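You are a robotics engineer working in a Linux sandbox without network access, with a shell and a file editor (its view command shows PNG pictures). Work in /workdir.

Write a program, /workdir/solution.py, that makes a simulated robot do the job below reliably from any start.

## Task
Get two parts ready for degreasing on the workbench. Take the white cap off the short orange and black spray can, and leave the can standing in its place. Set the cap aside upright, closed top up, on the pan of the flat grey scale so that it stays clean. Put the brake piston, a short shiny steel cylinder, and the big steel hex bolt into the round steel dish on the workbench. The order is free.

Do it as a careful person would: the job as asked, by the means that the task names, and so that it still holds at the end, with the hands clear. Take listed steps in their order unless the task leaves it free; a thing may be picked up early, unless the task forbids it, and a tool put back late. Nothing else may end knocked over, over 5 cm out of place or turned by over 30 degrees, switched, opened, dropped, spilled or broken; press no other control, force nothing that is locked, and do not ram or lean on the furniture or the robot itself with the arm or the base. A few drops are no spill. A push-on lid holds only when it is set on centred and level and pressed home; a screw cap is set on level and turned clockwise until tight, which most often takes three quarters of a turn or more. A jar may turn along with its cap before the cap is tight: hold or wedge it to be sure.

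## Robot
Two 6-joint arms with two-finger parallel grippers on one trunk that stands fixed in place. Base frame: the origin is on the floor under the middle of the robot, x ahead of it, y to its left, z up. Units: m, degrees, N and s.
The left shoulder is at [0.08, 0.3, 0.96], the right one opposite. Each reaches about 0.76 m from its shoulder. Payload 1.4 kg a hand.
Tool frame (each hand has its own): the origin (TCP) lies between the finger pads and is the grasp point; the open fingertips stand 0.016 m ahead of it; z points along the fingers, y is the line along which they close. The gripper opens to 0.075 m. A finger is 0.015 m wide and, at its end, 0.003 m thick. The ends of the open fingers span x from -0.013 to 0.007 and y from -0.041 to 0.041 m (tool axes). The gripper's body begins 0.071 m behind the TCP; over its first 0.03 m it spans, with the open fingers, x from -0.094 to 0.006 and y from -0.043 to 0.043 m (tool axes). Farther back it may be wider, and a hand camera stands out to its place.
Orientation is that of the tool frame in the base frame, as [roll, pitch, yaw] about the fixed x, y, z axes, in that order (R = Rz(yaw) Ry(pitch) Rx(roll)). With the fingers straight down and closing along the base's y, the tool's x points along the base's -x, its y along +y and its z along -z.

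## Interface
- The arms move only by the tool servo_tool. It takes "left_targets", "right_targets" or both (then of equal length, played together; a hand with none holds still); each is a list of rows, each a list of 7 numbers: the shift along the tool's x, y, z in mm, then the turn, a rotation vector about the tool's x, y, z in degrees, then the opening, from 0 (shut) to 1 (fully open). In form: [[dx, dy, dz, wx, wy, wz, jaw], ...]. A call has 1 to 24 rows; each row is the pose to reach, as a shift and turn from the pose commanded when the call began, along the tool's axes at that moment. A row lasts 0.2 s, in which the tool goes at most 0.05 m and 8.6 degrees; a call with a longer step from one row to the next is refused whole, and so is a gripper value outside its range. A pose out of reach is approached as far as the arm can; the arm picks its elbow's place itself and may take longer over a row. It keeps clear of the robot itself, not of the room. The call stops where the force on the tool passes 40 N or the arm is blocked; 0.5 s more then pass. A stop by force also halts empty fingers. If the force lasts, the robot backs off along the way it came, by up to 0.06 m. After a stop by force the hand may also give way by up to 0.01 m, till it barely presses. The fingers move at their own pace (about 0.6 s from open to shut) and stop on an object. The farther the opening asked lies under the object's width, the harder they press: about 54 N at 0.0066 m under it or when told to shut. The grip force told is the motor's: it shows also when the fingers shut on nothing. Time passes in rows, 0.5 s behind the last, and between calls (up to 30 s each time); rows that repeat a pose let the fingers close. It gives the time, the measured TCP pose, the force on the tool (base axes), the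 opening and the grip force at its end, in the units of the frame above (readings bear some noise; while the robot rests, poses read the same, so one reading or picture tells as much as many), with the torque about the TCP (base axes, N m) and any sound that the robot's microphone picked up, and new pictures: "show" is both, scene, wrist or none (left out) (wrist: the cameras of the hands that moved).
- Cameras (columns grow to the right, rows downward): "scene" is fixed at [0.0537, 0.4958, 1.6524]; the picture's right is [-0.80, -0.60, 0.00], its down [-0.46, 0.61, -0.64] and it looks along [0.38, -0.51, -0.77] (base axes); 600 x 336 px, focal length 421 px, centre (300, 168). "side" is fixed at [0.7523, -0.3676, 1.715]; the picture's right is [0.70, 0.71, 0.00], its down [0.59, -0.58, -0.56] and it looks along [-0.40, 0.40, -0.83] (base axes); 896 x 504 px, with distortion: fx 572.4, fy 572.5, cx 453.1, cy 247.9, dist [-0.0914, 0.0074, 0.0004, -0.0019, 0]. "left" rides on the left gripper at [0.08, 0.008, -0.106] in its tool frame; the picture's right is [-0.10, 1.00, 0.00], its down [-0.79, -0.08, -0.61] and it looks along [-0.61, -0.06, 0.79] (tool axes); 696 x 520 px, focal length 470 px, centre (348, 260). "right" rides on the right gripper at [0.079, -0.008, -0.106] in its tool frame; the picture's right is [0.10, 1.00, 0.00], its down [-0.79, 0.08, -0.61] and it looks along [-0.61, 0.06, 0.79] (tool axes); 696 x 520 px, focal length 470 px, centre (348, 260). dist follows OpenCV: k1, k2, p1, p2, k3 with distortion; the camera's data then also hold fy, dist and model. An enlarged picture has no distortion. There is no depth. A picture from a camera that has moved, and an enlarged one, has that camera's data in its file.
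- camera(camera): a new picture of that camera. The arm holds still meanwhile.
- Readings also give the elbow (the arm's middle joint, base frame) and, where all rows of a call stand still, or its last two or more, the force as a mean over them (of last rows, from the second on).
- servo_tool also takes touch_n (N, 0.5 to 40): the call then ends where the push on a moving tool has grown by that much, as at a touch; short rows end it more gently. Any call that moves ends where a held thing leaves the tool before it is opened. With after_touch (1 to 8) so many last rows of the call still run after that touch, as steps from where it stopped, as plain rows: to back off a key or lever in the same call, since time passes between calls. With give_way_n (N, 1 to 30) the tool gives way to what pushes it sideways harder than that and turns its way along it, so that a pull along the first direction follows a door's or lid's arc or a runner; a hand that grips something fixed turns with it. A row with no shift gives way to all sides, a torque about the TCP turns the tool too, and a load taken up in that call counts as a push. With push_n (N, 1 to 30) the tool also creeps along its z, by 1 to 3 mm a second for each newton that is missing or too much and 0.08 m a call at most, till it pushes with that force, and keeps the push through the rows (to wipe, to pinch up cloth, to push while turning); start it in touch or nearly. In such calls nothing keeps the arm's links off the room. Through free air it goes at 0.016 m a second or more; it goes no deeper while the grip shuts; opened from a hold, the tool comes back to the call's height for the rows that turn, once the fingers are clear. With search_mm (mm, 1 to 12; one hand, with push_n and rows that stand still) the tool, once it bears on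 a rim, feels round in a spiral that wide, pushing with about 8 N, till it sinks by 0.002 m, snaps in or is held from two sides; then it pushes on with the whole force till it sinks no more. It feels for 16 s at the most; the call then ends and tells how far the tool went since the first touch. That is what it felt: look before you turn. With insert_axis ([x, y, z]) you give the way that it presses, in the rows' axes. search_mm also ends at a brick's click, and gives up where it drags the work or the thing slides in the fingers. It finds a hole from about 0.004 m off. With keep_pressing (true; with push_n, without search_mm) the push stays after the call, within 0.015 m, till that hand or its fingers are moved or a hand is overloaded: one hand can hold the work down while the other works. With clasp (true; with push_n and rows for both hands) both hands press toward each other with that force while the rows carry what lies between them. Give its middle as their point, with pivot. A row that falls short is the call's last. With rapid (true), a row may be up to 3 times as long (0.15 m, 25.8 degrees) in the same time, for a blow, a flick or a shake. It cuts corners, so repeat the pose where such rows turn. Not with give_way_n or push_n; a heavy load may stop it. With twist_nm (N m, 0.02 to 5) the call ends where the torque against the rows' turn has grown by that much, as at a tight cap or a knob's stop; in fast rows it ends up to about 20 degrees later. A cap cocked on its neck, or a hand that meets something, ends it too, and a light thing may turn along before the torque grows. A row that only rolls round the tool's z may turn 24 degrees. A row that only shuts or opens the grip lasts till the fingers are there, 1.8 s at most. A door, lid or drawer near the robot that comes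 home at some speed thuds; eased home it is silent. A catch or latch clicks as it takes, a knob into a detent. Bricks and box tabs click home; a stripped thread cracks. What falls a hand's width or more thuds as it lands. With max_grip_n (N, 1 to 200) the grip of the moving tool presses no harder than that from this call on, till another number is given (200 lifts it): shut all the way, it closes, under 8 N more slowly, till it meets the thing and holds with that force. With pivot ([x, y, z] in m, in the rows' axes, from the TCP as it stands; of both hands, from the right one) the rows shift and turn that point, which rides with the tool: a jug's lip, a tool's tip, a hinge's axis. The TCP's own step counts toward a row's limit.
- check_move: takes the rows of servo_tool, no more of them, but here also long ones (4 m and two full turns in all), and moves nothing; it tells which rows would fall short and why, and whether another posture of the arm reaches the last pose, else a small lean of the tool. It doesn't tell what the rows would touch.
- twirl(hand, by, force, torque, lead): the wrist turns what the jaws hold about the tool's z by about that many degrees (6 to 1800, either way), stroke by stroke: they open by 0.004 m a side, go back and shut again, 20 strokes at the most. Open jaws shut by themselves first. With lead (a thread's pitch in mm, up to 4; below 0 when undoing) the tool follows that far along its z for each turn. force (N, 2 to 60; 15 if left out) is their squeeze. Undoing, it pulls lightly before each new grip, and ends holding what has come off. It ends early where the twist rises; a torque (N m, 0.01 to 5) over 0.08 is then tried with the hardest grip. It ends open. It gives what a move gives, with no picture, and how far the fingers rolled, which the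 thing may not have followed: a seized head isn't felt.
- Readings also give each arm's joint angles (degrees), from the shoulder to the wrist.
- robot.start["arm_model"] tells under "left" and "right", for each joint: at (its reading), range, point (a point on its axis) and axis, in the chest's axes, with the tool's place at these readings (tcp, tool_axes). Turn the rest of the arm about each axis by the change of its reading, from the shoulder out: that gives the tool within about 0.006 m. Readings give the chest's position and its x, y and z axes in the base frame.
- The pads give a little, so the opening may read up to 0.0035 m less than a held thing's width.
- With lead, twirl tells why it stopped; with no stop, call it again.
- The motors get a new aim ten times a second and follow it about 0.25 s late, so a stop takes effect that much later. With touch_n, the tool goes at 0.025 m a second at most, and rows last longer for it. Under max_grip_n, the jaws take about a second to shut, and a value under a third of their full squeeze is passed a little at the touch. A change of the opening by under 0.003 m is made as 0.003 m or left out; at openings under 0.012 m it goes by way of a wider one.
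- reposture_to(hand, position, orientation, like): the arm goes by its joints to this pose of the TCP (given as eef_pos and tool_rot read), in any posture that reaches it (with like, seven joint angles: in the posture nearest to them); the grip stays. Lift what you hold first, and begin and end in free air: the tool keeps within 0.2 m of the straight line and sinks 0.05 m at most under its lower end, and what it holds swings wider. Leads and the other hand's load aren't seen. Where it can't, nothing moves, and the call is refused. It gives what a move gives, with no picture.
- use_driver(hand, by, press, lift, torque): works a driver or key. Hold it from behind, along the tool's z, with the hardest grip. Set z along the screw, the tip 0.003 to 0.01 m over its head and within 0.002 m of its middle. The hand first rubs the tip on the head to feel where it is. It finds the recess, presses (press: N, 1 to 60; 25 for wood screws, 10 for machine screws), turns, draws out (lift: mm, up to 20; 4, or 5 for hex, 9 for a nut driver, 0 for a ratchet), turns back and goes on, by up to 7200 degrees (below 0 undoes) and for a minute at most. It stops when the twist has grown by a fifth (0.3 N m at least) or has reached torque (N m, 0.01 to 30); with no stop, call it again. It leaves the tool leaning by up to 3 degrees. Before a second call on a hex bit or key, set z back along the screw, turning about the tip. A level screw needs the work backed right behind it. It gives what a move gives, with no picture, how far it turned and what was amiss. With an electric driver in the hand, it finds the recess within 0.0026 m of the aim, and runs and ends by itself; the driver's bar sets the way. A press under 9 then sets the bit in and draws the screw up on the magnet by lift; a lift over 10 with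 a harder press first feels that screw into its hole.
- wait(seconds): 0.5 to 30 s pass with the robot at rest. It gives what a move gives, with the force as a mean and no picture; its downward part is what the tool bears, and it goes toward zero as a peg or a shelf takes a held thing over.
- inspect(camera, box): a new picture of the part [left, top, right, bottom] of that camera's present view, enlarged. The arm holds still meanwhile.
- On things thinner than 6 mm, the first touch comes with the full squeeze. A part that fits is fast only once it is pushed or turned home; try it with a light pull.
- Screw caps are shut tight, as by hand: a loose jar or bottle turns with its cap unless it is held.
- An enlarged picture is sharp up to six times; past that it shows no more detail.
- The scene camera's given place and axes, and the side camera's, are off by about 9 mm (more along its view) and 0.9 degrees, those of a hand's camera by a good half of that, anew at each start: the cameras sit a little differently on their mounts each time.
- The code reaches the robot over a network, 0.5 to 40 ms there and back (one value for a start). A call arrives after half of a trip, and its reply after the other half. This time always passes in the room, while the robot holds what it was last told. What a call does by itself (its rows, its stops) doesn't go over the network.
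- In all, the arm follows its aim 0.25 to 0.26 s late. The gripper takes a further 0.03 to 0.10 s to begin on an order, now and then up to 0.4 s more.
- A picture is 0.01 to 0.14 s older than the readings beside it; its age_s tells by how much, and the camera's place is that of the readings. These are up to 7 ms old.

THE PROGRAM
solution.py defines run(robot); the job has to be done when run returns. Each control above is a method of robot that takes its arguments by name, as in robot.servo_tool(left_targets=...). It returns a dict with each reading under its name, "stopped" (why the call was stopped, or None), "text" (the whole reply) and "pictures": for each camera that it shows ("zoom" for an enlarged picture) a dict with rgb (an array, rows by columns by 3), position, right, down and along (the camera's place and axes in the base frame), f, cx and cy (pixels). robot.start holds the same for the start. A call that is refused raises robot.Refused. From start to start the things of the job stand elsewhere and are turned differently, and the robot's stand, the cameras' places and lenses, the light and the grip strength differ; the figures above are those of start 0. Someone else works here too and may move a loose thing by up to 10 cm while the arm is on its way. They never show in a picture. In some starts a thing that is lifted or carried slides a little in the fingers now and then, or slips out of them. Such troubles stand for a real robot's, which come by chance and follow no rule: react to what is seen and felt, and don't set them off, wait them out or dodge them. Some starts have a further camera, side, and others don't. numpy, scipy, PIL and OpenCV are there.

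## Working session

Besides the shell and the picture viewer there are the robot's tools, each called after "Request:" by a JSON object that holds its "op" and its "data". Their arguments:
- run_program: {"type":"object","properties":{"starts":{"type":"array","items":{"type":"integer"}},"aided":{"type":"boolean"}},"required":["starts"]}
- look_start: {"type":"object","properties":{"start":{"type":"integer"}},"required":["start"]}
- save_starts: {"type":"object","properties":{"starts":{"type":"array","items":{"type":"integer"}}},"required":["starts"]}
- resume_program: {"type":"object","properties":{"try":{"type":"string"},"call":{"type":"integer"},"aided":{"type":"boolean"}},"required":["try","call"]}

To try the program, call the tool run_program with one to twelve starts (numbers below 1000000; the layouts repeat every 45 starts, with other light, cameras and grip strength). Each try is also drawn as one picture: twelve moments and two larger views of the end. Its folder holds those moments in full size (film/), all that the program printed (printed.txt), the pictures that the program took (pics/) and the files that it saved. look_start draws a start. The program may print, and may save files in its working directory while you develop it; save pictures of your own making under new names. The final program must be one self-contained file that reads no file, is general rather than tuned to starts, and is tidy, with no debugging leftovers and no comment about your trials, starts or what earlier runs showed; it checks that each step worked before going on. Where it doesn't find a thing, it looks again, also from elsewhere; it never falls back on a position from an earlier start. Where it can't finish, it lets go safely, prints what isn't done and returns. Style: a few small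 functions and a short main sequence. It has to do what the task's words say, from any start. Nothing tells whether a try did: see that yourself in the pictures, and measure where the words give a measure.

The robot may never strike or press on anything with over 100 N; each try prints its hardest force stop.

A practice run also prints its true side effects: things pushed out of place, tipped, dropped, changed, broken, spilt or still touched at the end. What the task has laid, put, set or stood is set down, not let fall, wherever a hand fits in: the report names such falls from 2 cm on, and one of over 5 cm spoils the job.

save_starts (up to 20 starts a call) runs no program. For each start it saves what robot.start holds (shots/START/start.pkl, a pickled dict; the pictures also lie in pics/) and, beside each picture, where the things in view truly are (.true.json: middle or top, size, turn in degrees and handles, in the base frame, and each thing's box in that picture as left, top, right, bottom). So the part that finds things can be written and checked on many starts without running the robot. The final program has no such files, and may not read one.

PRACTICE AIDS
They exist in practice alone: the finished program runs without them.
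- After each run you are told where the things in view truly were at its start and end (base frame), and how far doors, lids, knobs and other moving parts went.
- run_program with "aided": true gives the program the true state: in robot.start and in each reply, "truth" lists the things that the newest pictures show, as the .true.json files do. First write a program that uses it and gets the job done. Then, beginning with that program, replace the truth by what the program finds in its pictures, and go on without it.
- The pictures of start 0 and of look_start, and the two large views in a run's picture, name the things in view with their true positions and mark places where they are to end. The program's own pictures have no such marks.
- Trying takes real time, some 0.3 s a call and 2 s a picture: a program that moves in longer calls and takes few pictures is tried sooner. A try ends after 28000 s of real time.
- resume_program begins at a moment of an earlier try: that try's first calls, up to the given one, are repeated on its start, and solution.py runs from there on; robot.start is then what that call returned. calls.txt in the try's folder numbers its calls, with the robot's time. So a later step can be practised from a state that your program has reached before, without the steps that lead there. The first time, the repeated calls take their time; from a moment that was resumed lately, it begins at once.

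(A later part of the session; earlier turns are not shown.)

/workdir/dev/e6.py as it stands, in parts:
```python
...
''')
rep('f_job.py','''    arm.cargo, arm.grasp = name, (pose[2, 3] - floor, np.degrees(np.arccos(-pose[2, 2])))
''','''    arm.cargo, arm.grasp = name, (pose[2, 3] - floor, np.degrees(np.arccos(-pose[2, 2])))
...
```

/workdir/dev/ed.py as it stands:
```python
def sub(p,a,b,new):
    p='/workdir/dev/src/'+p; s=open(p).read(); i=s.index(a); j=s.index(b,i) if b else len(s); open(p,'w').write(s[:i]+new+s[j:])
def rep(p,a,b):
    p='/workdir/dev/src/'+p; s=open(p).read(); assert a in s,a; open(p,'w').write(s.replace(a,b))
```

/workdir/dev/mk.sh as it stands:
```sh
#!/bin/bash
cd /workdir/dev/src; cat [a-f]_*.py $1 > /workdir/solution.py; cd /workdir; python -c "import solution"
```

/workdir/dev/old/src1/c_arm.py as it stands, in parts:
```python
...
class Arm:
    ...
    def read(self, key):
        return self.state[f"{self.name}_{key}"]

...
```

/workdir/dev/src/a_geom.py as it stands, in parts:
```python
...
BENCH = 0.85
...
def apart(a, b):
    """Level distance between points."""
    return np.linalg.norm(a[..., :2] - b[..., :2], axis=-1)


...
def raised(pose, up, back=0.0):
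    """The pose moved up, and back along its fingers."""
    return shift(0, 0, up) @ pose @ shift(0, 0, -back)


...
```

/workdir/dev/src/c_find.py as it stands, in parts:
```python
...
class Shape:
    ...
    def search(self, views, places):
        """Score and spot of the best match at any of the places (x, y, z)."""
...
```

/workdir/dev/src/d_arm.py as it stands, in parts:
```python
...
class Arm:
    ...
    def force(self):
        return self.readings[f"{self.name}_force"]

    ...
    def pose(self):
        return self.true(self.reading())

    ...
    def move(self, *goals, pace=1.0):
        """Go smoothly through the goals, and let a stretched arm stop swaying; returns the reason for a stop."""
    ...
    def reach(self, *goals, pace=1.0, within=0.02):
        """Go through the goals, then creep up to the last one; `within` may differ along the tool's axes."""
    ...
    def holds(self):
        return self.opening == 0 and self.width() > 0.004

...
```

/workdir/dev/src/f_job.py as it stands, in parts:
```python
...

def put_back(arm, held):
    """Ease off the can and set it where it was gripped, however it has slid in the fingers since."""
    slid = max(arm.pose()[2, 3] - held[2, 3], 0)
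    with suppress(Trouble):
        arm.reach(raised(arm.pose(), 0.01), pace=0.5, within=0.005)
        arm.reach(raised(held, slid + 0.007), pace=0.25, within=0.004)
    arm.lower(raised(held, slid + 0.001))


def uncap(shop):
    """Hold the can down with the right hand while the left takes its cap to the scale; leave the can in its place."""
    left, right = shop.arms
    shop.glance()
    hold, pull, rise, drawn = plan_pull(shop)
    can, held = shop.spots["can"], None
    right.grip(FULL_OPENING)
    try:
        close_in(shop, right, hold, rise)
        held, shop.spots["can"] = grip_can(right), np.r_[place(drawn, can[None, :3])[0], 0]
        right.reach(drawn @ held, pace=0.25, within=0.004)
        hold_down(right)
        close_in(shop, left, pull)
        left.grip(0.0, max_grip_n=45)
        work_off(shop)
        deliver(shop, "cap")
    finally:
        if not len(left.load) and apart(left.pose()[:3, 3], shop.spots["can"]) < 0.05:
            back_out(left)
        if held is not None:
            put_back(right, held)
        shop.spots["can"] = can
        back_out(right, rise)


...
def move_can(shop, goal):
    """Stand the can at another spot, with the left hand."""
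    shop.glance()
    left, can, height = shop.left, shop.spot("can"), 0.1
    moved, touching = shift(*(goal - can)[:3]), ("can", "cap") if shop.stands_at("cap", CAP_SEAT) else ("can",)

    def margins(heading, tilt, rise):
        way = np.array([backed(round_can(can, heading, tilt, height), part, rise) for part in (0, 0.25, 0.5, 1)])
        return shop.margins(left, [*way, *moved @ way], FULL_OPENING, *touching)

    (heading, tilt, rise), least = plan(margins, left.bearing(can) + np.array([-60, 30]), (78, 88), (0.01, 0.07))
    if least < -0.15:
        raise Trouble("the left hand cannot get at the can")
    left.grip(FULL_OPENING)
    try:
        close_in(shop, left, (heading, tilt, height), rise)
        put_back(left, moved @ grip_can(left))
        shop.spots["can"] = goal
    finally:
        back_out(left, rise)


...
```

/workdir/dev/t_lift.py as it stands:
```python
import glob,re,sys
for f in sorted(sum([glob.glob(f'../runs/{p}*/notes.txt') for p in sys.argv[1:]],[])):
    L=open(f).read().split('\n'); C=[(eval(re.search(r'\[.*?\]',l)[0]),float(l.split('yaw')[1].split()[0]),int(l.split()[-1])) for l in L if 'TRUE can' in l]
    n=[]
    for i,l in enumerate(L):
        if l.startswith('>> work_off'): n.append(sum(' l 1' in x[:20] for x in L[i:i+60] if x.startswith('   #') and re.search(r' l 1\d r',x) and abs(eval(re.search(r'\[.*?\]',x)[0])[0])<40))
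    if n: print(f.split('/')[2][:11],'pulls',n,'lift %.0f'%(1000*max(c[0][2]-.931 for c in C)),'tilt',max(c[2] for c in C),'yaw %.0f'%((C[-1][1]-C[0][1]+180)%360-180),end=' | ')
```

```bash
cd /workdir/dev; cat > t_pb.py <<'E'
import glob,re,sys,numpy as np
for f in sorted(sum([glob.glob(f'../runs/{p}*/notes.txt') for p in sys.argv[1:]],[])):
    L=open(f).read().split('\n')
    for i,l in enumerate(L):
        if l.startswith('>> put_back'):
            j=next(k for k in range(i,len(L)) if L[k].startswith('>> back_out'))
            e=next((k for k in range(j+1,len(L)) if L[k].startswith('>>')),len(L))
            calls=[x for x in L[i:j] if x.startswith('   #')]; after=[x for x in L[j:e] if x.startswith('   #')]
            z=lambda x:float(re.search(r'-> \((.*?)\)',x)[1].split()[2]); F=lambda x:float(re.search(r' F \((.*?)\)',x)[1].split()[2])
            C=lambda a,b:[(eval(re.search(r'\[.*?\]',x)[0])[2],int(x.split()[-1])) for x in L[a:b] if 'TRUE can' in x] or [(.931,0)]
            last=[x for x in L[:j] if 'TRUE can' in x]
            if not last: continue
            print(f.split('/')[2][:13].ljust(13),l.split()[-1][0],'n%2d'%len(calls),'lift%3.0f'%(1000*max(c[0]-.931 for c in C(i,j))),'tilt%2d'%max(c[1] for c in C(i,j)),'rel z%2.0f'%(1000*(eval(re.search(r'\[.*?\]',last[-1])[0])[2]-.931)),'F%5.1f'%F(calls[-1]),'drop%4.0f'%(1000*(z(calls[-1])-z(after[0]))),'tilt%2d'%max(c[1] for c in C(j,e)),'STOP'*any('stopped in' in x for x in calls))
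E
python t_pb.py 04 051
```

```text
040_start47   0 n 5 lift  3 tilt 7 rel z 3 F  4.3 drop  -1 tilt 0 
040_start62   0 n 3 lift  1 tilt 3 rel z 0 F -1.9 drop   0 tilt 0 
040_start66   0 n 2 lift  2 tilt 4 rel z 2 F -1.9 drop   2 tilt 0 
040_start70   0 n 4 lift  2 tilt 4 rel z 2 F  2.5 drop   1 tilt 0 
040_start71   0 n 4 lift  2 tilt 5 rel z 2 F  1.2 drop   7 tilt 0 
040_start74   0 n 2 lift  3 tilt 8 rel z 3 F -1.1 drop  10 tilt 0 
041_start90   0 n 3 lift  2 tilt 5 rel z 1 F -0.4 drop  -3 tilt 0 
041_start91   0 n 3 lift  2 tilt 5 rel z 1 F  2.7 drop   4 tilt 0 
041_start92   0 n 2 lift  2 tilt 4 rel z 2 F -0.4 drop   8 tilt 0 
041_start93   0 n 3 lift  2 tilt 4 rel z 1 F -0.5 drop  -3 tilt 0 
041_start94   0 n 2 lift  2 tilt 3 rel z 2 F -0.2 drop   7 tilt 0 
041_start95   0 n 2 lift  1 tilt 3 rel z 1 F  0.4 drop   2 tilt 0 
042_start100  0 n 2 lift  1 tilt 2 rel z 1 F -0.2 drop   7 tilt 0 
042_start101  0 n 5 lift  2 tilt 5 rel z 2 F  0.7 drop   2 tilt 0 
042_start96   0 n 3 lift  2 tilt 4 rel z 2 F  1.2 drop   6 tilt 0 
042_start97   0 n 2 lift  1 tilt 3 rel z 1 F  0.6 drop   6 tilt 0 
042_start98   0 n 3 lift  2 tilt 5 rel z 2 F -3.3 drop  -2 tilt 0 
042_start99   0 n 2 lift  1 tilt 3 rel z 1 F  0.6 drop   4 tilt 0 
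043_start100  0 n 2 lift  0 tilt 0 rel z 1 F  1.0 drop   5 tilt 0 
043_start102  0 n 5 lift 12 tilt17 rel z12 F -1.9 drop -16 tilt 0 
043_start103  0 n 4 lift  2 tilt 4 rel z 1 F  1.4 drop   1 tilt 0 
043_start104  0 n 6 lift  4 tilt 9 rel z 4 F  3.3 drop   7 tilt 0 
043_start105  0 n 4 lift  2 tilt 5 rel z 1 F  2.7 drop   5 tilt 0 
043_start93   0 n 3 lift  2 tilt 4 rel z 1 F  2.4 drop   0 tilt 0 
044_start102  r n15 lift  2 tilt 5 rel z 2 F -2.1 drop  -9 tilt 0 
044_start104  r n13 lift 10 tilt 3 rel z 0 F -3.0 drop  -6 tilt 0 
044_start106  r n11 lift  7 tilt 4 rel z 0 F  0.4 drop  -4 tilt 0 
044_start107  r n15 lift 79 tilt 5 rel z 1 F -1.5 drop -11 tilt 0 
044_start108  r n12 lift  1 tilt 3 rel z 1 F -0.8 drop  -4 tilt 0 
044_start74   r n11 lift  3 tilt 6 rel z 3 F  0.8 drop   4 tilt 0 
045_start104  r n10 lift  3 tilt 3 rel z 1 F -2.0 drop -13 tilt 0 
045_start107  r n17 lift 57 tilt 4 rel z 2 F -4.5 drop  -5 tilt 0 
045_start107  r n13 lift  2 tilt 3 rel z 0 F -1.2 drop -15 tilt 0 
045_start109  r n12 lift  1 tilt 3 rel z 0 F  3.5 drop   3 tilt 0 
045_start110  r n12 lift  5 tilt 4 rel z 1 F -0.1 drop  -7 tilt 0 
045_start111  r n14 lift  6 tilt 3 rel z 1 F -2.1 drop  -2 tilt 0 
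045_start112  r n10 lift 10 tilt 2 rel z 0 F -2.1 drop   1 tilt 0 
047_start107  r n11 lift 92 tilt 4 rel z 1 F -5.4 drop -34 tilt 0 
047_start113  r n10 lift 10 tilt 2 rel z 2 F -1.4 drop  -7 tilt 0 
047_start115  r n11 lift  4 tilt 4 rel z 1 F -0.4 drop  -3 tilt 0 
047_start152  r n10 lift  6 tilt 3 rel z 3 F -1.1 drop -16 tilt 0 
047_start197  r n11 lift  7 tilt 3 rel z 0 F -0.7 drop -15 tilt 0 
051_start107  l n17 lift  0 tilt 1 rel z 0 F  1.9 drop  -1 tilt 0 STOP
051_start107  r n14 lift  5 tilt 5 rel z 1 F -0.9 drop   1 tilt 0 
051_start107  l n12 lift 21 tilt 2 rel z 0 F -2.3 drop  -8 tilt 0 
051_start152  l n11 lift  5 tilt 2 rel z 0 F -3.4 drop  -6 tilt 0 
051_start152  r n11 lift  5 tilt 2 rel z 0 F  0.3 drop  -3 tilt 0 
051_start152  l n10 lift 22 tilt 2 rel z 0 F -1.2 drop  -8 tilt 0 
051_start17   l n17 lift  2 tilt 3 rel z 1 F 10.1 drop  75 tilt 4 STOP
051_start17   r n16 lift  2 tilt 4 rel z 1 F  0.0 drop  -2 tilt 0 
051_start17   l n 9 lift  6 tilt 6 rel z 0 F  5.5 drop  -2 tilt17 STOP
051_start17   l n 9 lift 23 tilt 2 rel z 0 F -0.9 drop -10 tilt 0 
051_start197  l n11 lift  4 tilt 2 rel z 0 F -3.5 drop -13 tilt 0 
051_start197  r n12 lift  5 tilt 4 rel z 0 F  0.1 drop   0 tilt 0 
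051_start197  l n11 lift 22 tilt 2 rel z 0 F -0.7 drop -12 tilt 0 
051_start62   l n10 lift  8 tilt 2 rel z 0 F -4.7 drop  -7 tilt 0 
051_start62   r n10 lift  9 tilt 2 rel z 1 F -0.7 drop   1 tilt 0 
051_start62   l n11 lift 19 tilt 2 rel z 0 F -0.4 drop  -6 tilt 0 
```

```bash
cd /workdir/dev; python - <<'E'
from ed import *
sub('f_job.py','def put_back(arm, held):','def uncap(shop):','''def put_back(arm, held):
    """Ease off the can and stand it below that pose, in short steps, as it may slide in the fingers or out of them."""
    rest = raised(held, max(arm.pose()[2, 3] - held[2, 3], 0))
    with suppress(Trouble):
        arm.reach(raised(arm.pose(), 0.01), pace=0.5, within=0.005)
    for _ in range(10):
        height, there = arm.pose()[2, 3] - rest[2, 3], apart(arm.pose()[:3, 3], rest[:3, 3]) < 0.004
        borne = height < 0.002 or arm.force()[2] > 4
        if there and borne or not arm.holds():
            break
        arm.move(raised(rest, max(height if borne else height - 0.008, -0.002 if there else 0.007)), pace=0.25)


''')
rep('f_job.py','''        shop.spots["can"] = goal
''','''        shop.spots["can"] = np.r_[left.pose()[:2, 3], BENCH, 0]
''')
E
./mk.sh z_dev.py && echo ok; grep -l "left the tool" /workdir/runs/04*/notes.txt | tr '\n' ' '
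```

```text
ok
/workdir/runs/040_start74/notes.txt /workdir/runs/043_start100/notes.txt /workdir/runs/044_start107/notes.txt /workdir/runs/045_start107/notes.txt 
```

Request:
{"op": "run_program", "data": {"starts": [17,107,242,104,102,34], "aided": true}}

```text
start 17: the program ran to its end; ended at 452 s after 337 calls; force stops 0; side effects: none; picture: runs/052_start17/film.png
truly, at the start (base frame, m): small capped brake cleaner can middle [0.693, 0.114, 0.931], turned -78.0 degrees; lid middle [0.693, 0.114, 1.003], turned -78.0 degrees; scale pan top [0.62, 0.3, 0.883], turned -90.0 degrees; brake piston middle [0.555, 0.123, 0.865], turned -112.0 degrees; steel parts dish middle [0.528, -0.219, 0.871], turned 175.0 degrees; M10 hex bolt middle [0.721, -0.027, 0.858], turned -35.0 degrees; scale tare key middle [0.52, 0.247, 0.879], slid to -0.0 (shut 0.0, open 0.002); parts scale middle [0.595, 0.3, 0.866], turned -90.0 degrees; brake cleaner can middle [0.77, 0.315, 0.996], turned -90.0 degrees; copper paste tin middle [0.775, 0.21, 0.863], turned -90.0 degrees; sponge middle [0.78, -0.255, 0.866]; left workbench drawer middle [0.775, 0.339, 0.724], slid to 0.0 (shut 0.0, open 0.685); brake disc middle [0.82, -0.42, 0.852], turned -90.0 degrees
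truly, at the end (base frame, m): small capped brake cleaner can middle [0.694, 0.111, 0.931], turned -80.0 degrees; lid middle [0.614, 0.3, 0.906], turned -57.0 degrees; scale pan top [0.62, 0.3, 0.883], turned -90.0 degrees; brake piston middle [0.552, -0.217, 0.879], turned -142.0 degrees; steel parts dish middle [0.528, -0.219, 0.871], turned 175.0 degrees; M10 hex bolt middle [0.507, -0.226, 0.872], turned 64.0 degrees; scale tare key middle [0.52, 0.247, 0.879], slid to -0.0 (shut 0.0, open 0.002); parts scale middle [0.595, 0.3, 0.866], turned -90.0 degrees
truly, parts that move: scale tare key slides from 0 (shut) to 2 (open) mm: -0 at the start, -0 to -0 on the way, -0 at the end; left workbench drawer slides from 0 (shut) to 685 (open) mm: 0 at the start, 0 to 0 on the way, 0 at the end; bench can spray button slides from 0 (shut) to 3 (open) mm: -0 at the start, -0 to -0 on the way, -0 at the end; middle workbench drawer slides from 0 (shut) to 685 (open) mm: 0 at the start, 0 to 0 on the way, 0 at the end; right workbench drawer slides from 0 (shut) to 685 (open) mm: 0 at the start, 0 to 0 on the way, 0 at the end; bronze bush slides from 0 (shut) to 26 (open) mm: 0 at the start, 0 to 0 on the way, 0 at the end

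start 107: the program ran to its end; ended at 735 s after 487 calls; force stops 0; side effects: none; picture: runs/052_start107/film.png
truly, at the start (base frame, m): small capped brake cleaner can middle [0.693, 0.114, 0.931], turned -78.0 degrees; lid middle [0.693, 0.114, 1.003], turned -78.0 degrees; scale pan top [0.62, 0.3, 0.883], turned -90.0 degrees; brake piston middle [0.555, 0.123, 0.865], turned -112.0 degrees; steel parts dish middle [0.528, -0.219, 0.871], turned 175.0 degrees; M10 hex bolt middle [0.721, -0.027, 0.858], turned -35.0 degrees; scale tare key middle [0.52, 0.247, 0.879], slid to -0.0 (shut 0.0, open 0.002); parts scale middle [0.595, 0.3, 0.866], turned -90.0 degrees; brake cleaner can middle [0.77, 0.315, 0.996], turned -90.0 degrees; copper paste tin middle [0.775, 0.21, 0.863], turned -90.0 degrees; sponge middle [0.78, -0.255, 0.866]; left workbench drawer middle [0.775, 0.339, 0.724], slid to 0.0 (shut 0.0, open 0.685); brake disc middle [0.82, -0.42, 0.852], turned -90.0 degrees
truly, at the end (base frame, m): small capped brake cleaner can middle [0.695, 0.113, 0.931], turned -78.0 degrees; lid middle [0.624, 0.296, 0.906], turned -54.0 degrees; scale pan top [0.62, 0.3, 0.883], turned -90.0 degrees; brake piston middle [0.564, -0.225, 0.881], turned -19.0 degrees; steel parts dish middle [0.528, -0.219, 0.871], turned 175.0 degrees; M10 hex bolt middle [0.516, -0.221, 0.872], turned 33.0 degrees; scale tare key middle [0.52, 0.247, 0.879], slid to -0.0 (shut 0.0, open 0.002); parts scale middle [0.595, 0.3, 0.866], turned -90.0 degrees
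truly, parts that move: scale tare key slides from 0 (shut) to 2 (open) mm: -0 at the start, -0 to -0 on the way, -0 at the end; left workbench drawer slides from 0 (shut) to 685 (open) mm: 0 at the start, 0 to 0 on the way, 0 at the end; bench can spray button slides from 0 (shut) to 3 (open) mm: -0 at the start, -0 to -0 on the way, -0 at the end; middle workbench drawer slides from 0 (shut) to 685 (open) mm: 0 at the start, 0 to 0 on the way, 0 at the end; right workbench drawer slides from 0 (shut) to 685 (open) mm: 0 at the start, 0 to 0 on the way, 0 at the end; bronze bush slides from 0 (shut) to 26 (open) mm: 0 at the start, 0 to 0 on the way, 0 at the end
Starting over: the right hand was stopped: stopped in row 12 (right hand): the held thing left the tool; the commanded pose is now the measured one

start 242: the program ran to its end; ended at 478 s after 355 calls; force stops 0; side effects: none; picture: runs/052_start242/film.png
truly, at the start (base frame, m): small capped brake cleaner can middle [0.693, 0.114, 0.931], turned -78.0 degrees; lid middle [0.693, 0.114, 1.003], turned -78.0 degrees; scale pan top [0.62, 0.3, 0.883], turned -90.0 degrees; brake piston middle [0.555, 0.123, 0.865], turned -112.0 degrees; steel parts dish middle [0.528, -0.219, 0.871], turned 175.0 degrees; M10 hex bolt middle [0.721, -0.027, 0.858], turned -35.0 degrees; scale tare key middle [0.52, 0.247, 0.879], slid to -0.0 (shut 0.0, open 0.002); parts scale middle [0.595, 0.3, 0.866], turned -90.0 degrees; brake cleaner can middle [0.77, 0.315, 0.996], turned -90.0 degrees; copper paste tin middle [0.775, 0.21, 0.863], turned -90.0 degrees; sponge middle [0.78, -0.255, 0.866]; left workbench drawer middle [0.775, 0.339, 0.724], slid to 0.0 (shut 0.0, open 0.685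); brake disc middle [0.82, -0.42, 0.852], turned -90.0 degrees
truly, at the end (base frame, m): small capped brake cleaner can middle [0.691, 0.112, 0.931], turned -85.0 degrees; lid middle [0.62, 0.306, 0.906], turned -60.0 degrees; scale pan top [0.62, 0.3, 0.883], turned -90.0 degrees; brake piston middle [0.549, -0.24, 0.879], turned 168.0 degrees; steel parts dish middle [0.528, -0.219, 0.871], turned 175.0 degrees; M10 hex bolt middle [0.524, -0.204, 0.871], turned -9.0 degrees; scale tare key middle [0.52, 0.247, 0.879], slid to -0.0 (shut 0.0, open 0.002); parts scale middle [0.595, 0.3, 0.866], turned -90.0 degrees
truly, parts that move: scale tare key slides from 0 (shut) to 2 (open) mm: -0 at the start, -0 to -0 on the way, -0 at the end; left workbench drawer slides from 0 (shut) to 685 (open) mm: 0 at the start, 0 to 0 on the way, 0 at the end; bench can spray button slides from 0 (shut) to 3 (open) mm: -0 at the start, -0 to -0 on the way, -0 at the end; middle workbench drawer slides from 0 (shut) to 685 (open) mm: 0 at the start, 0 to 0 on the way, 0 at the end; right workbench drawer slides from 0 (shut) to 685 (open) mm: 0 at the start, 0 to 0 on the way, 0 at the end; bronze bush slides from 0 (shut) to 26 (open) mm: 0 at the start, 0 to 0 on the way, 0 at the end

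start 104: the program ran to its end; ended at 351 s after 240 calls; force stops 0; side effects: none; picture: runs/052_start104/film.png
truly, at the start (base frame, m): small capped brake cleaner can middle [0.441, -0.065, 0.931], turned 22.0 degrees; lid middle [0.441, -0.065, 1.003], turned 22.0 degrees; scale pan top [0.47, 0.2, 0.883], turned -90.0 degrees; brake piston middle [0.408, 0.025, 0.865], turned -178.0 degrees; steel parts dish middle [0.424, -0.305, 0.871], turned 128.0 degrees; M10 hex bolt middle [0.631, -0.271, 0.858], turned -11.0 degrees; scale tare key middle [0.37, 0.147, 0.879], slid to -0.0 (shut 0.0, open 0.002); parts scale middle [0.445, 0.2, 0.866], turned -90.0 degrees; sponge middle [0.63, -0.355, 0.866]; wire brush middle [0.725, -0.26, 0.87], turned -90.0 degrees; brake cleaner can middle [0.62, 0.215, 0.996], turned -90.0 degrees; brake disc middle [0.67, -0.52, 0.852], turned -90.0 degrees; left workbench drawer middle [0.625, 0.239, 0.724], slid to 0.0 (shut 0.0, open 0.685); copper paste tin middle [0.625, 0.11, 0.863], turned -90.0 degrees; spanner middle [0.68, -0.03, 0.854], turned -90.0 degrees; float bowl middle [0.8, -0.328, 0.867], turned -80.0 degrees
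truly, at the end (base frame, m): small capped brake cleaner can middle [0.439, -0.068, 0.931], turned 22.0 degrees; lid middle [0.47, 0.196, 0.906], turned 58.0 degrees; scale pan top [0.47, 0.2, 0.883], turned -90.0 degrees; brake piston middle [0.459, -0.308, 0.879], turned -163.0 degrees; steel parts dish middle [0.424, -0.305, 0.871], turned 129.0 degrees; M10 hex bolt middle [0.436, -0.304, 0.872], turned 83.0 degrees; scale tare key middle [0.37, 0.147, 0.879], slid to -0.0 (shut 0.0, open 0.002); parts scale middle [0.445, 0.2, 0.866], turned -90.0 degrees; brake cleaner can middle [0.62, 0.215, 0.996], turned -90.0 degrees; bench can spray button middle [0.62, 0.215, 1.153], slid to -0.0 (shut 0.0, open 0.003); sponge middle [0.63, -0.355, 0.866]
truly, parts that move: scale tare key slides from 0 (shut) to 2 (open) mm: -0 at the start, -0 to -0 on the way, -0 at the end; left workbench drawer slides from 0 (shut) to 685 (open) mm: 0 at the start, 0 to 0 on the way, 0 at the end; bench can spray button slides from 0 (shut) to 3 (open) mm: -0 at the start, -0 to -0 on the way, -0 at the end; middle workbench drawer slides from 0 (shut) to 685 (open) mm: 0 at the start, 0 to 0 on the way, 0 at the end; bath timer dial turns from 0 (shut) to 90 (open) degrees: 0 at the start, 0 to 0 on the way, 0 at the end; bronze bush slides from 0 (shut) to 26 (open) mm: 0 at the start, 0 to 0 on the way, 0 at the end

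start 102: the program ran to its end; ended at 389 s after 307 calls; force stops 0; side effects: none; picture: runs/052_start102/film.png
truly, at the start (base frame, m): small capped brake cleaner can middle [0.538, -0.069, 0.931], turned -6.0 degrees; lid middle [0.538, -0.069, 1.003], turned -6.0 degrees; scale pan top [0.47, 0.25, 0.883], turned -90.0 degrees; brake piston middle [0.356, -0.107, 0.865], turned 59.0 degrees; steel parts dish middle [0.456, -0.247, 0.871], turned -27.0 degrees; M10 hex bolt middle [0.653, -0.146, 0.858], turned -24.0 degrees; scale tare key middle [0.37, 0.197, 0.879], slid to -0.0 (shut 0.0, open 0.002); parts scale middle [0.445, 0.25, 0.866], turned -90.0 degrees; sponge middle [0.63, -0.305, 0.866]; brake cleaner can middle [0.62, 0.265, 0.996], turned -90.0 degrees; copper paste tin middle [0.625, 0.16, 0.863], turned -90.0 degrees; left workbench drawer middle [0.625, 0.289, 0.724], slid to 0.0 (shut 0.0, open 0.685); middle workbench drawer middle [0.625, -0.15, 0.724], slid to 0.0 (shut 0.0, open 0.685); brake disc middle [0.67, -0.47, 0.852], turned -90.0 degrees; bench can spray button middle [0.62, 0.265, 1.153], slid to -0.0 (shut 0.0, open 0.003); wire brush middle [0.725, -0.21, 0.87], turned -90.0 degrees
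truly, at the end (base frame, m): small capped brake cleaner can middle [0.53, -0.074, 0.931], turned -8.0 degrees; lid middle [0.466, 0.252, 0.906], turned 25.0 degrees; scale pan top [0.47, 0.25, 0.883], turned -90.0 degrees; brake piston middle [0.425, -0.246, 0.879], turned 21.0 degrees; steel parts dish middle [0.456, -0.247, 0.871], turned -27.0 degrees; M10 hex bolt middle [0.473, -0.257, 0.87], turned 80.0 degrees; scale tare key middle [0.37, 0.197, 0.879], slid to -0.0 (shut 0.0, open 0.002); parts scale middle [0.445, 0.25, 0.866], turned -90.0 degrees; brake cleaner can middle [0.62, 0.265, 0.996], turned -90.0 degrees; bench can spray button middle [0.62, 0.265, 1.153], slid to -0.0 (shut 0.0, open 0.003); sponge middle [0.63, -0.305, 0.866]
truly, parts that move: scale tare key slides from 0 (shut) to 2 (open) mm: -0 at the start, -0 to -0 on the way, -0 at the end; left workbench drawer slides from 0 (shut) to 685 (open) mm: 0 at the start, 0 to 0 on the way, 0 at the end; middle workbench drawer slides from 0 (shut) to 685 (open) mm: 0 at the start, 0 to 0 on the way, 0 at the end; bench can spray button slides from 0 (shut) to 3 (open) mm: -0 at the start, -0 to -0 on the way, -0 at the end; bath timer dial turns from 0 (shut) to 90 (open) degrees: 0 at the start, 0 to 0 on the way, 0 at the end
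Starting over: the right hand was stopped: stopped in row 5 (right hand): the held thing left the tool; the commanded pose is now the measured one
Starting over: the right hand was stopped: stopped in row 12 (right hand): the held thing left the tool; the commanded pose is now the measured one

start 34: the program ran to its end; ended at 355 s after 258 calls; force stops 0; side effects: none; picture: runs/052_start34/film.png
truly, at the start (base frame, m): small capped brake cleaner can middle [0.524, 0.107, 0.931], turned 161.0 degrees; lid middle [0.524, 0.107, 1.003], turned 161.0 degrees; scale pan top [0.52, 0.3, 0.883], turned -90.0 degrees; brake piston middle [0.599, 0.001, 0.865], turned 69.0 degrees; steel parts dish middle [0.491, -0.26, 0.871], turned -15.0 degrees; M10 hex bolt middle [0.701, -0.074, 0.858], turned -174.0 degrees; scale tare key middle [0.42, 0.247, 0.879], slid to -0.0 (shut 0.0, open 0.002); parts scale middle [0.495, 0.3, 0.866], turned -90.0 degrees; sponge middle [0.68, -0.255, 0.866]; copper paste tin middle [0.675, 0.21, 0.863], turned -90.0 degrees; brake cleaner can middle [0.67, 0.315, 0.996], turned -90.0 degrees; left workbench drawer middle [0.675, 0.339, 0.724], slid to 0.0 (shut 0.0, open 0.685); brake disc middle [0.72, -0.42, 0.852], turned -90.0 degrees; middle workbench drawer middle [0.675, -0.1, 0.724], slid to 0.0 (shut 0.0, open 0.685)
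truly, at the end (base frame, m): small capped brake cleaner can middle [0.52, 0.111, 0.931], turned 162.0 degrees; lid middle [0.521, 0.295, 0.906], turned 177.0 degrees; scale pan top [0.52, 0.3, 0.883], turned -90.0 degrees; brake piston middle [0.52, -0.251, 0.879], turned 58.0 degrees; steel parts dish middle [0.491, -0.26, 0.871], turned -15.0 degrees; M10 hex bolt middle [0.479, -0.27, 0.871], turned 147.0 degrees; scale tare key middle [0.42, 0.247, 0.879], slid to -0.0 (shut 0.0, open 0.002); parts scale middle [0.495, 0.3, 0.866], turned -90.0 degrees
truly, parts that move: scale tare key slides from 0 (shut) to 2 (open) mm: -0 at the start, -0 to -0 on the way, -0 at the end; left workbench drawer slides from 0 (shut) to 685 (open) mm: 0 at the start, 0 to 0 on the way, 0 at the end; middle workbench drawer slides from 0 (shut) to 685 (open) mm: 0 at the start, 0 to 0 on the way, 0 at the end; bench can spray button slides from 0 (shut) to 3 (open) mm: -0 at the start, -0 to -0 on the way, -0 at the end; right workbench drawer slides from 0 (shut) to 685 (open) mm: 0 at the start, 0 to 0 on the way, 0 at the end; bath timer dial turns from 0 (shut) to 90 (open) degrees: 0 at the start, 0 to 0 on the way, 0 at the end
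Starting over: the right hand was stopped: stopped in row 4 (right hand): the held thing left the tool; the commanded pose is now the measured one
```

```bash
cd /workdir/dev; python t_pb.py 052; python sm.py 052; python t_lift.py 052
```

```text
052_start102  r n11 lift 40 tilt 7 rel z17 F -1.0 drop -17 tilt 0 
052_start104  r n10 lift  5 tilt 3 rel z 1 F -0.9 drop -10 tilt 0 
052_start107  l n11 lift  9 tilt 2 rel z 0 F -1.0 drop -13 tilt 0 
052_start107  r n11 lift  3 tilt 3 rel z 1 F  0.6 drop  -2 tilt 0 
052_start107  l n13 lift  5 tilt 6 rel z 2 F  5.0 drop  24 tilt 0 STOP
052_start107  l n11 lift 20 tilt 2 rel z 0 F -1.0 drop -13 tilt 0 
052_start17   l n12 lift  7 tilt 2 rel z 0 F  0.8 drop -12 tilt 0 
052_start17   r n10 lift  7 tilt 3 rel z 1 F -0.9 drop  -6 tilt 0 
052_start17   l n11 lift 19 tilt 2 rel z 0 F -1.7 drop -14 tilt 0 
052_start242  l n13 lift  3 tilt 2 rel z 0 F  5.2 drop  18 tilt 0 
052_start242  r n10 lift  2 tilt 3 rel z 1 F -1.4 drop  -5 tilt 0 
052_start242  l n11 lift 19 tilt 2 rel z 0 F -0.9 drop -12 tilt 0 
052_start34   r n 7 lift  0 tilt 0 rel z 0 F -1.6 drop  -0 tilt 0 
052_start102 || S ca.73 ta.63 sc.76 di.84 sp.79 ti.89 caC.69 pi.77 bo.44 | PISTON pick0.9 l.62 L65 STOP L67 in fetch the right hand was stopped: stopped in row 5 (right hand): the held th L67 STOP || S ca.68 ta.59 sc.75 di.83 sp.77 ti.90 caC.73 piD.32 pi.76 bo.44 | PISTON pick0.9 l.67 deli1.0 l.90 | BOLT pick0.5 l.43 deli1.0 L171 STOP L173 in travel the right hand was stopped: stopped in row 12 (right hand): the held  L173 STOP || S ca.71 ta.67 sc.78 di.83 sp.81 ti.90 caC.68 piD.68 boD.19 bo.47 | BOLT pick0.2 l.44 deli1.0 l.32 | CAP pull0.4 deli1.0 l.54 || S ca.68 ta.61 sc.67 di.84 sp.83 ti.90 caC.25 caP.83 piD.72 boD.48 #307
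052_start104 || S ca.60 ta.48 sc.82 di.84 sp.74 ti.88 caC.63 pi.79 bo.21 PEER peer0.7 PEER peer0.7 l.35 bo.21 PEER peer0.7 PEER peer0.7 l.37 | PISTON pick0.8 l.68 pick0.6 l.70 deli1.0 l.76 | BOLT pick0.1 drag0.8 DRAG l.45 l.02 LOOK:bo.32 pick0.3 l.28 deli1.0 deli0.9 l.07 LOOK:boD.42 | CAP pull0.8 deli1.0 l.47 || S ca.70 ta.55 sc.70 di.82 sp.77 ti.86 caC.25 caP.84 piD.86 boD.56 #240
052_start107 || S ca.63 ta.65 sc.64 di.81 sp.71 ti.85 caC.56 caP.18 ca.26 pi.84 bo.36 PEER peer0.6 PEER peer0.6 l.50 | PISTON pick0.5 l.75 deli1.0 L88 STOP L90 in travel the right hand was stopped: stopped in row 12 (right hand): the held  L90 STOP || S ca.58 ta.51 sc.67 di.81 sp.71 ti.84 caC.52 caP.16 ca.28 piD.32 pi.42 ToD.34 To.41 PEER peer0.7 PEER peer0.6 l.42 piD.32 pi.43 ToD.34 To.42 PEER peer0.7 PEER peer0.6 l.54 bo.40 | PISTON pick0.2 l.61 deli1.0 l.39 | BOLT pick-1.0 drag0.4 DRAG l.60 l.54 pick0.6 l.41 deli1.0 l.20 | CAP move1.2 || S ca.65 ta.51 sc.77 di.82 sp.69 ti.82 caC.70 piD.52 boD.42 | CAP pull0.7 deli1.0 l.40 | CAN move1.3 L511 STOP || S ca.66 ta.56 sc.68 di.81 sp.63 ti.85 caC.34 caP.74 piD.50 pi.27 ToD.49 boD.40 | CAN move1.3 || S ca.62 ta.69 sc.71 di.82 sp.71 ti.73 caC.27 caP.79 piD.40 pi.19 ToD.49 boD.41 #487
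052_start17 || S ca.64 ta.50 sc.51 di.82 sp.76 ti.82 caC.64 pi.64 To.38 bo.53 | PISTON pick0.5 l.62 deli1.0 l.73 | BOLT pick-0.9 drag0.5 DRAG l.69 l.57 pick0.5 l.48 deli0.8 l.05 LOOK:boD.36 | CAP move1.2 || S ca.65 ta.48 sc.45 di.83 sp.67 ti.83 caC.59 caP.18 ca.29 piD.66 boD.45 | CAP pull0.6 deli1.0 l.54 | CAN move1.2 || S ca.67 ta.43 sc.46 di.82 sp.71 ti.77 caC.16 caP.79 piD.72 boD.42 #337
052_start242 || S ca.67 ta.61 sc.76 di.77 sp.75 ti.83 caC.69 pi.70 bo.41 | PISTON pick0.5 l.65 deli1.0 l.82 | BOLT pick-1.0 drag0.5 DRAG l.57 l.58 pick0.4 l.47 deli0.9 l.39 | CAP move1.1 || S ca.75 ta.63 sc.72 di.74 sp.76 ti.84 caC.67 piD.86 boD.36 | CAP pull0.6 deli1.0 l.65 | CAN move1.3 || S ca.68 ta.55 sc.66 di.74 sp.80 ti.83 caC.23 caP.71 piD.77 boD.42 #355
052_start34 || S ca.69 ta.70 sc.81 di.80 sp.80 ti.87 caC.64 pi.68 To.45 bo.51 | PISTON pick0.8 l.73 deli1.1 l.93 | BOLT pick0.5 l.56 L110 STOP L112 in fetch the right hand was stopped: stopped in row 4 (right hand): the held th L112 STOP || S ca.74 ta.67 sc.80 di.79 sp.77 ti.85 caC.70 piD.84 boD.20 bo.51 | BOLT pick0.8 l.57 deli1.0 l.17 LOOK:boD.46 | CAP pull1.0 deli1.0 l.67 || S ca.68 ta.66 sc.68 di.80 sp.79 ti.85 caC.22 caP.76 piD.79 boD.50 #258
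052_start10 pulls [3] lift 40 tilt 7 yaw -2 | 052_start10 pulls [3] lift 5 tilt 3 yaw 0 | 052_start10 pulls [3] lift 20 tilt 6 yaw 0 | 052_start17 pulls [3] lift 19 tilt 3 yaw 0 | 052_start24 pulls [3] lift 19 tilt 3 yaw -7 | 052_start34 pulls [5] lift 1 tilt 1 yaw 1 | 
```

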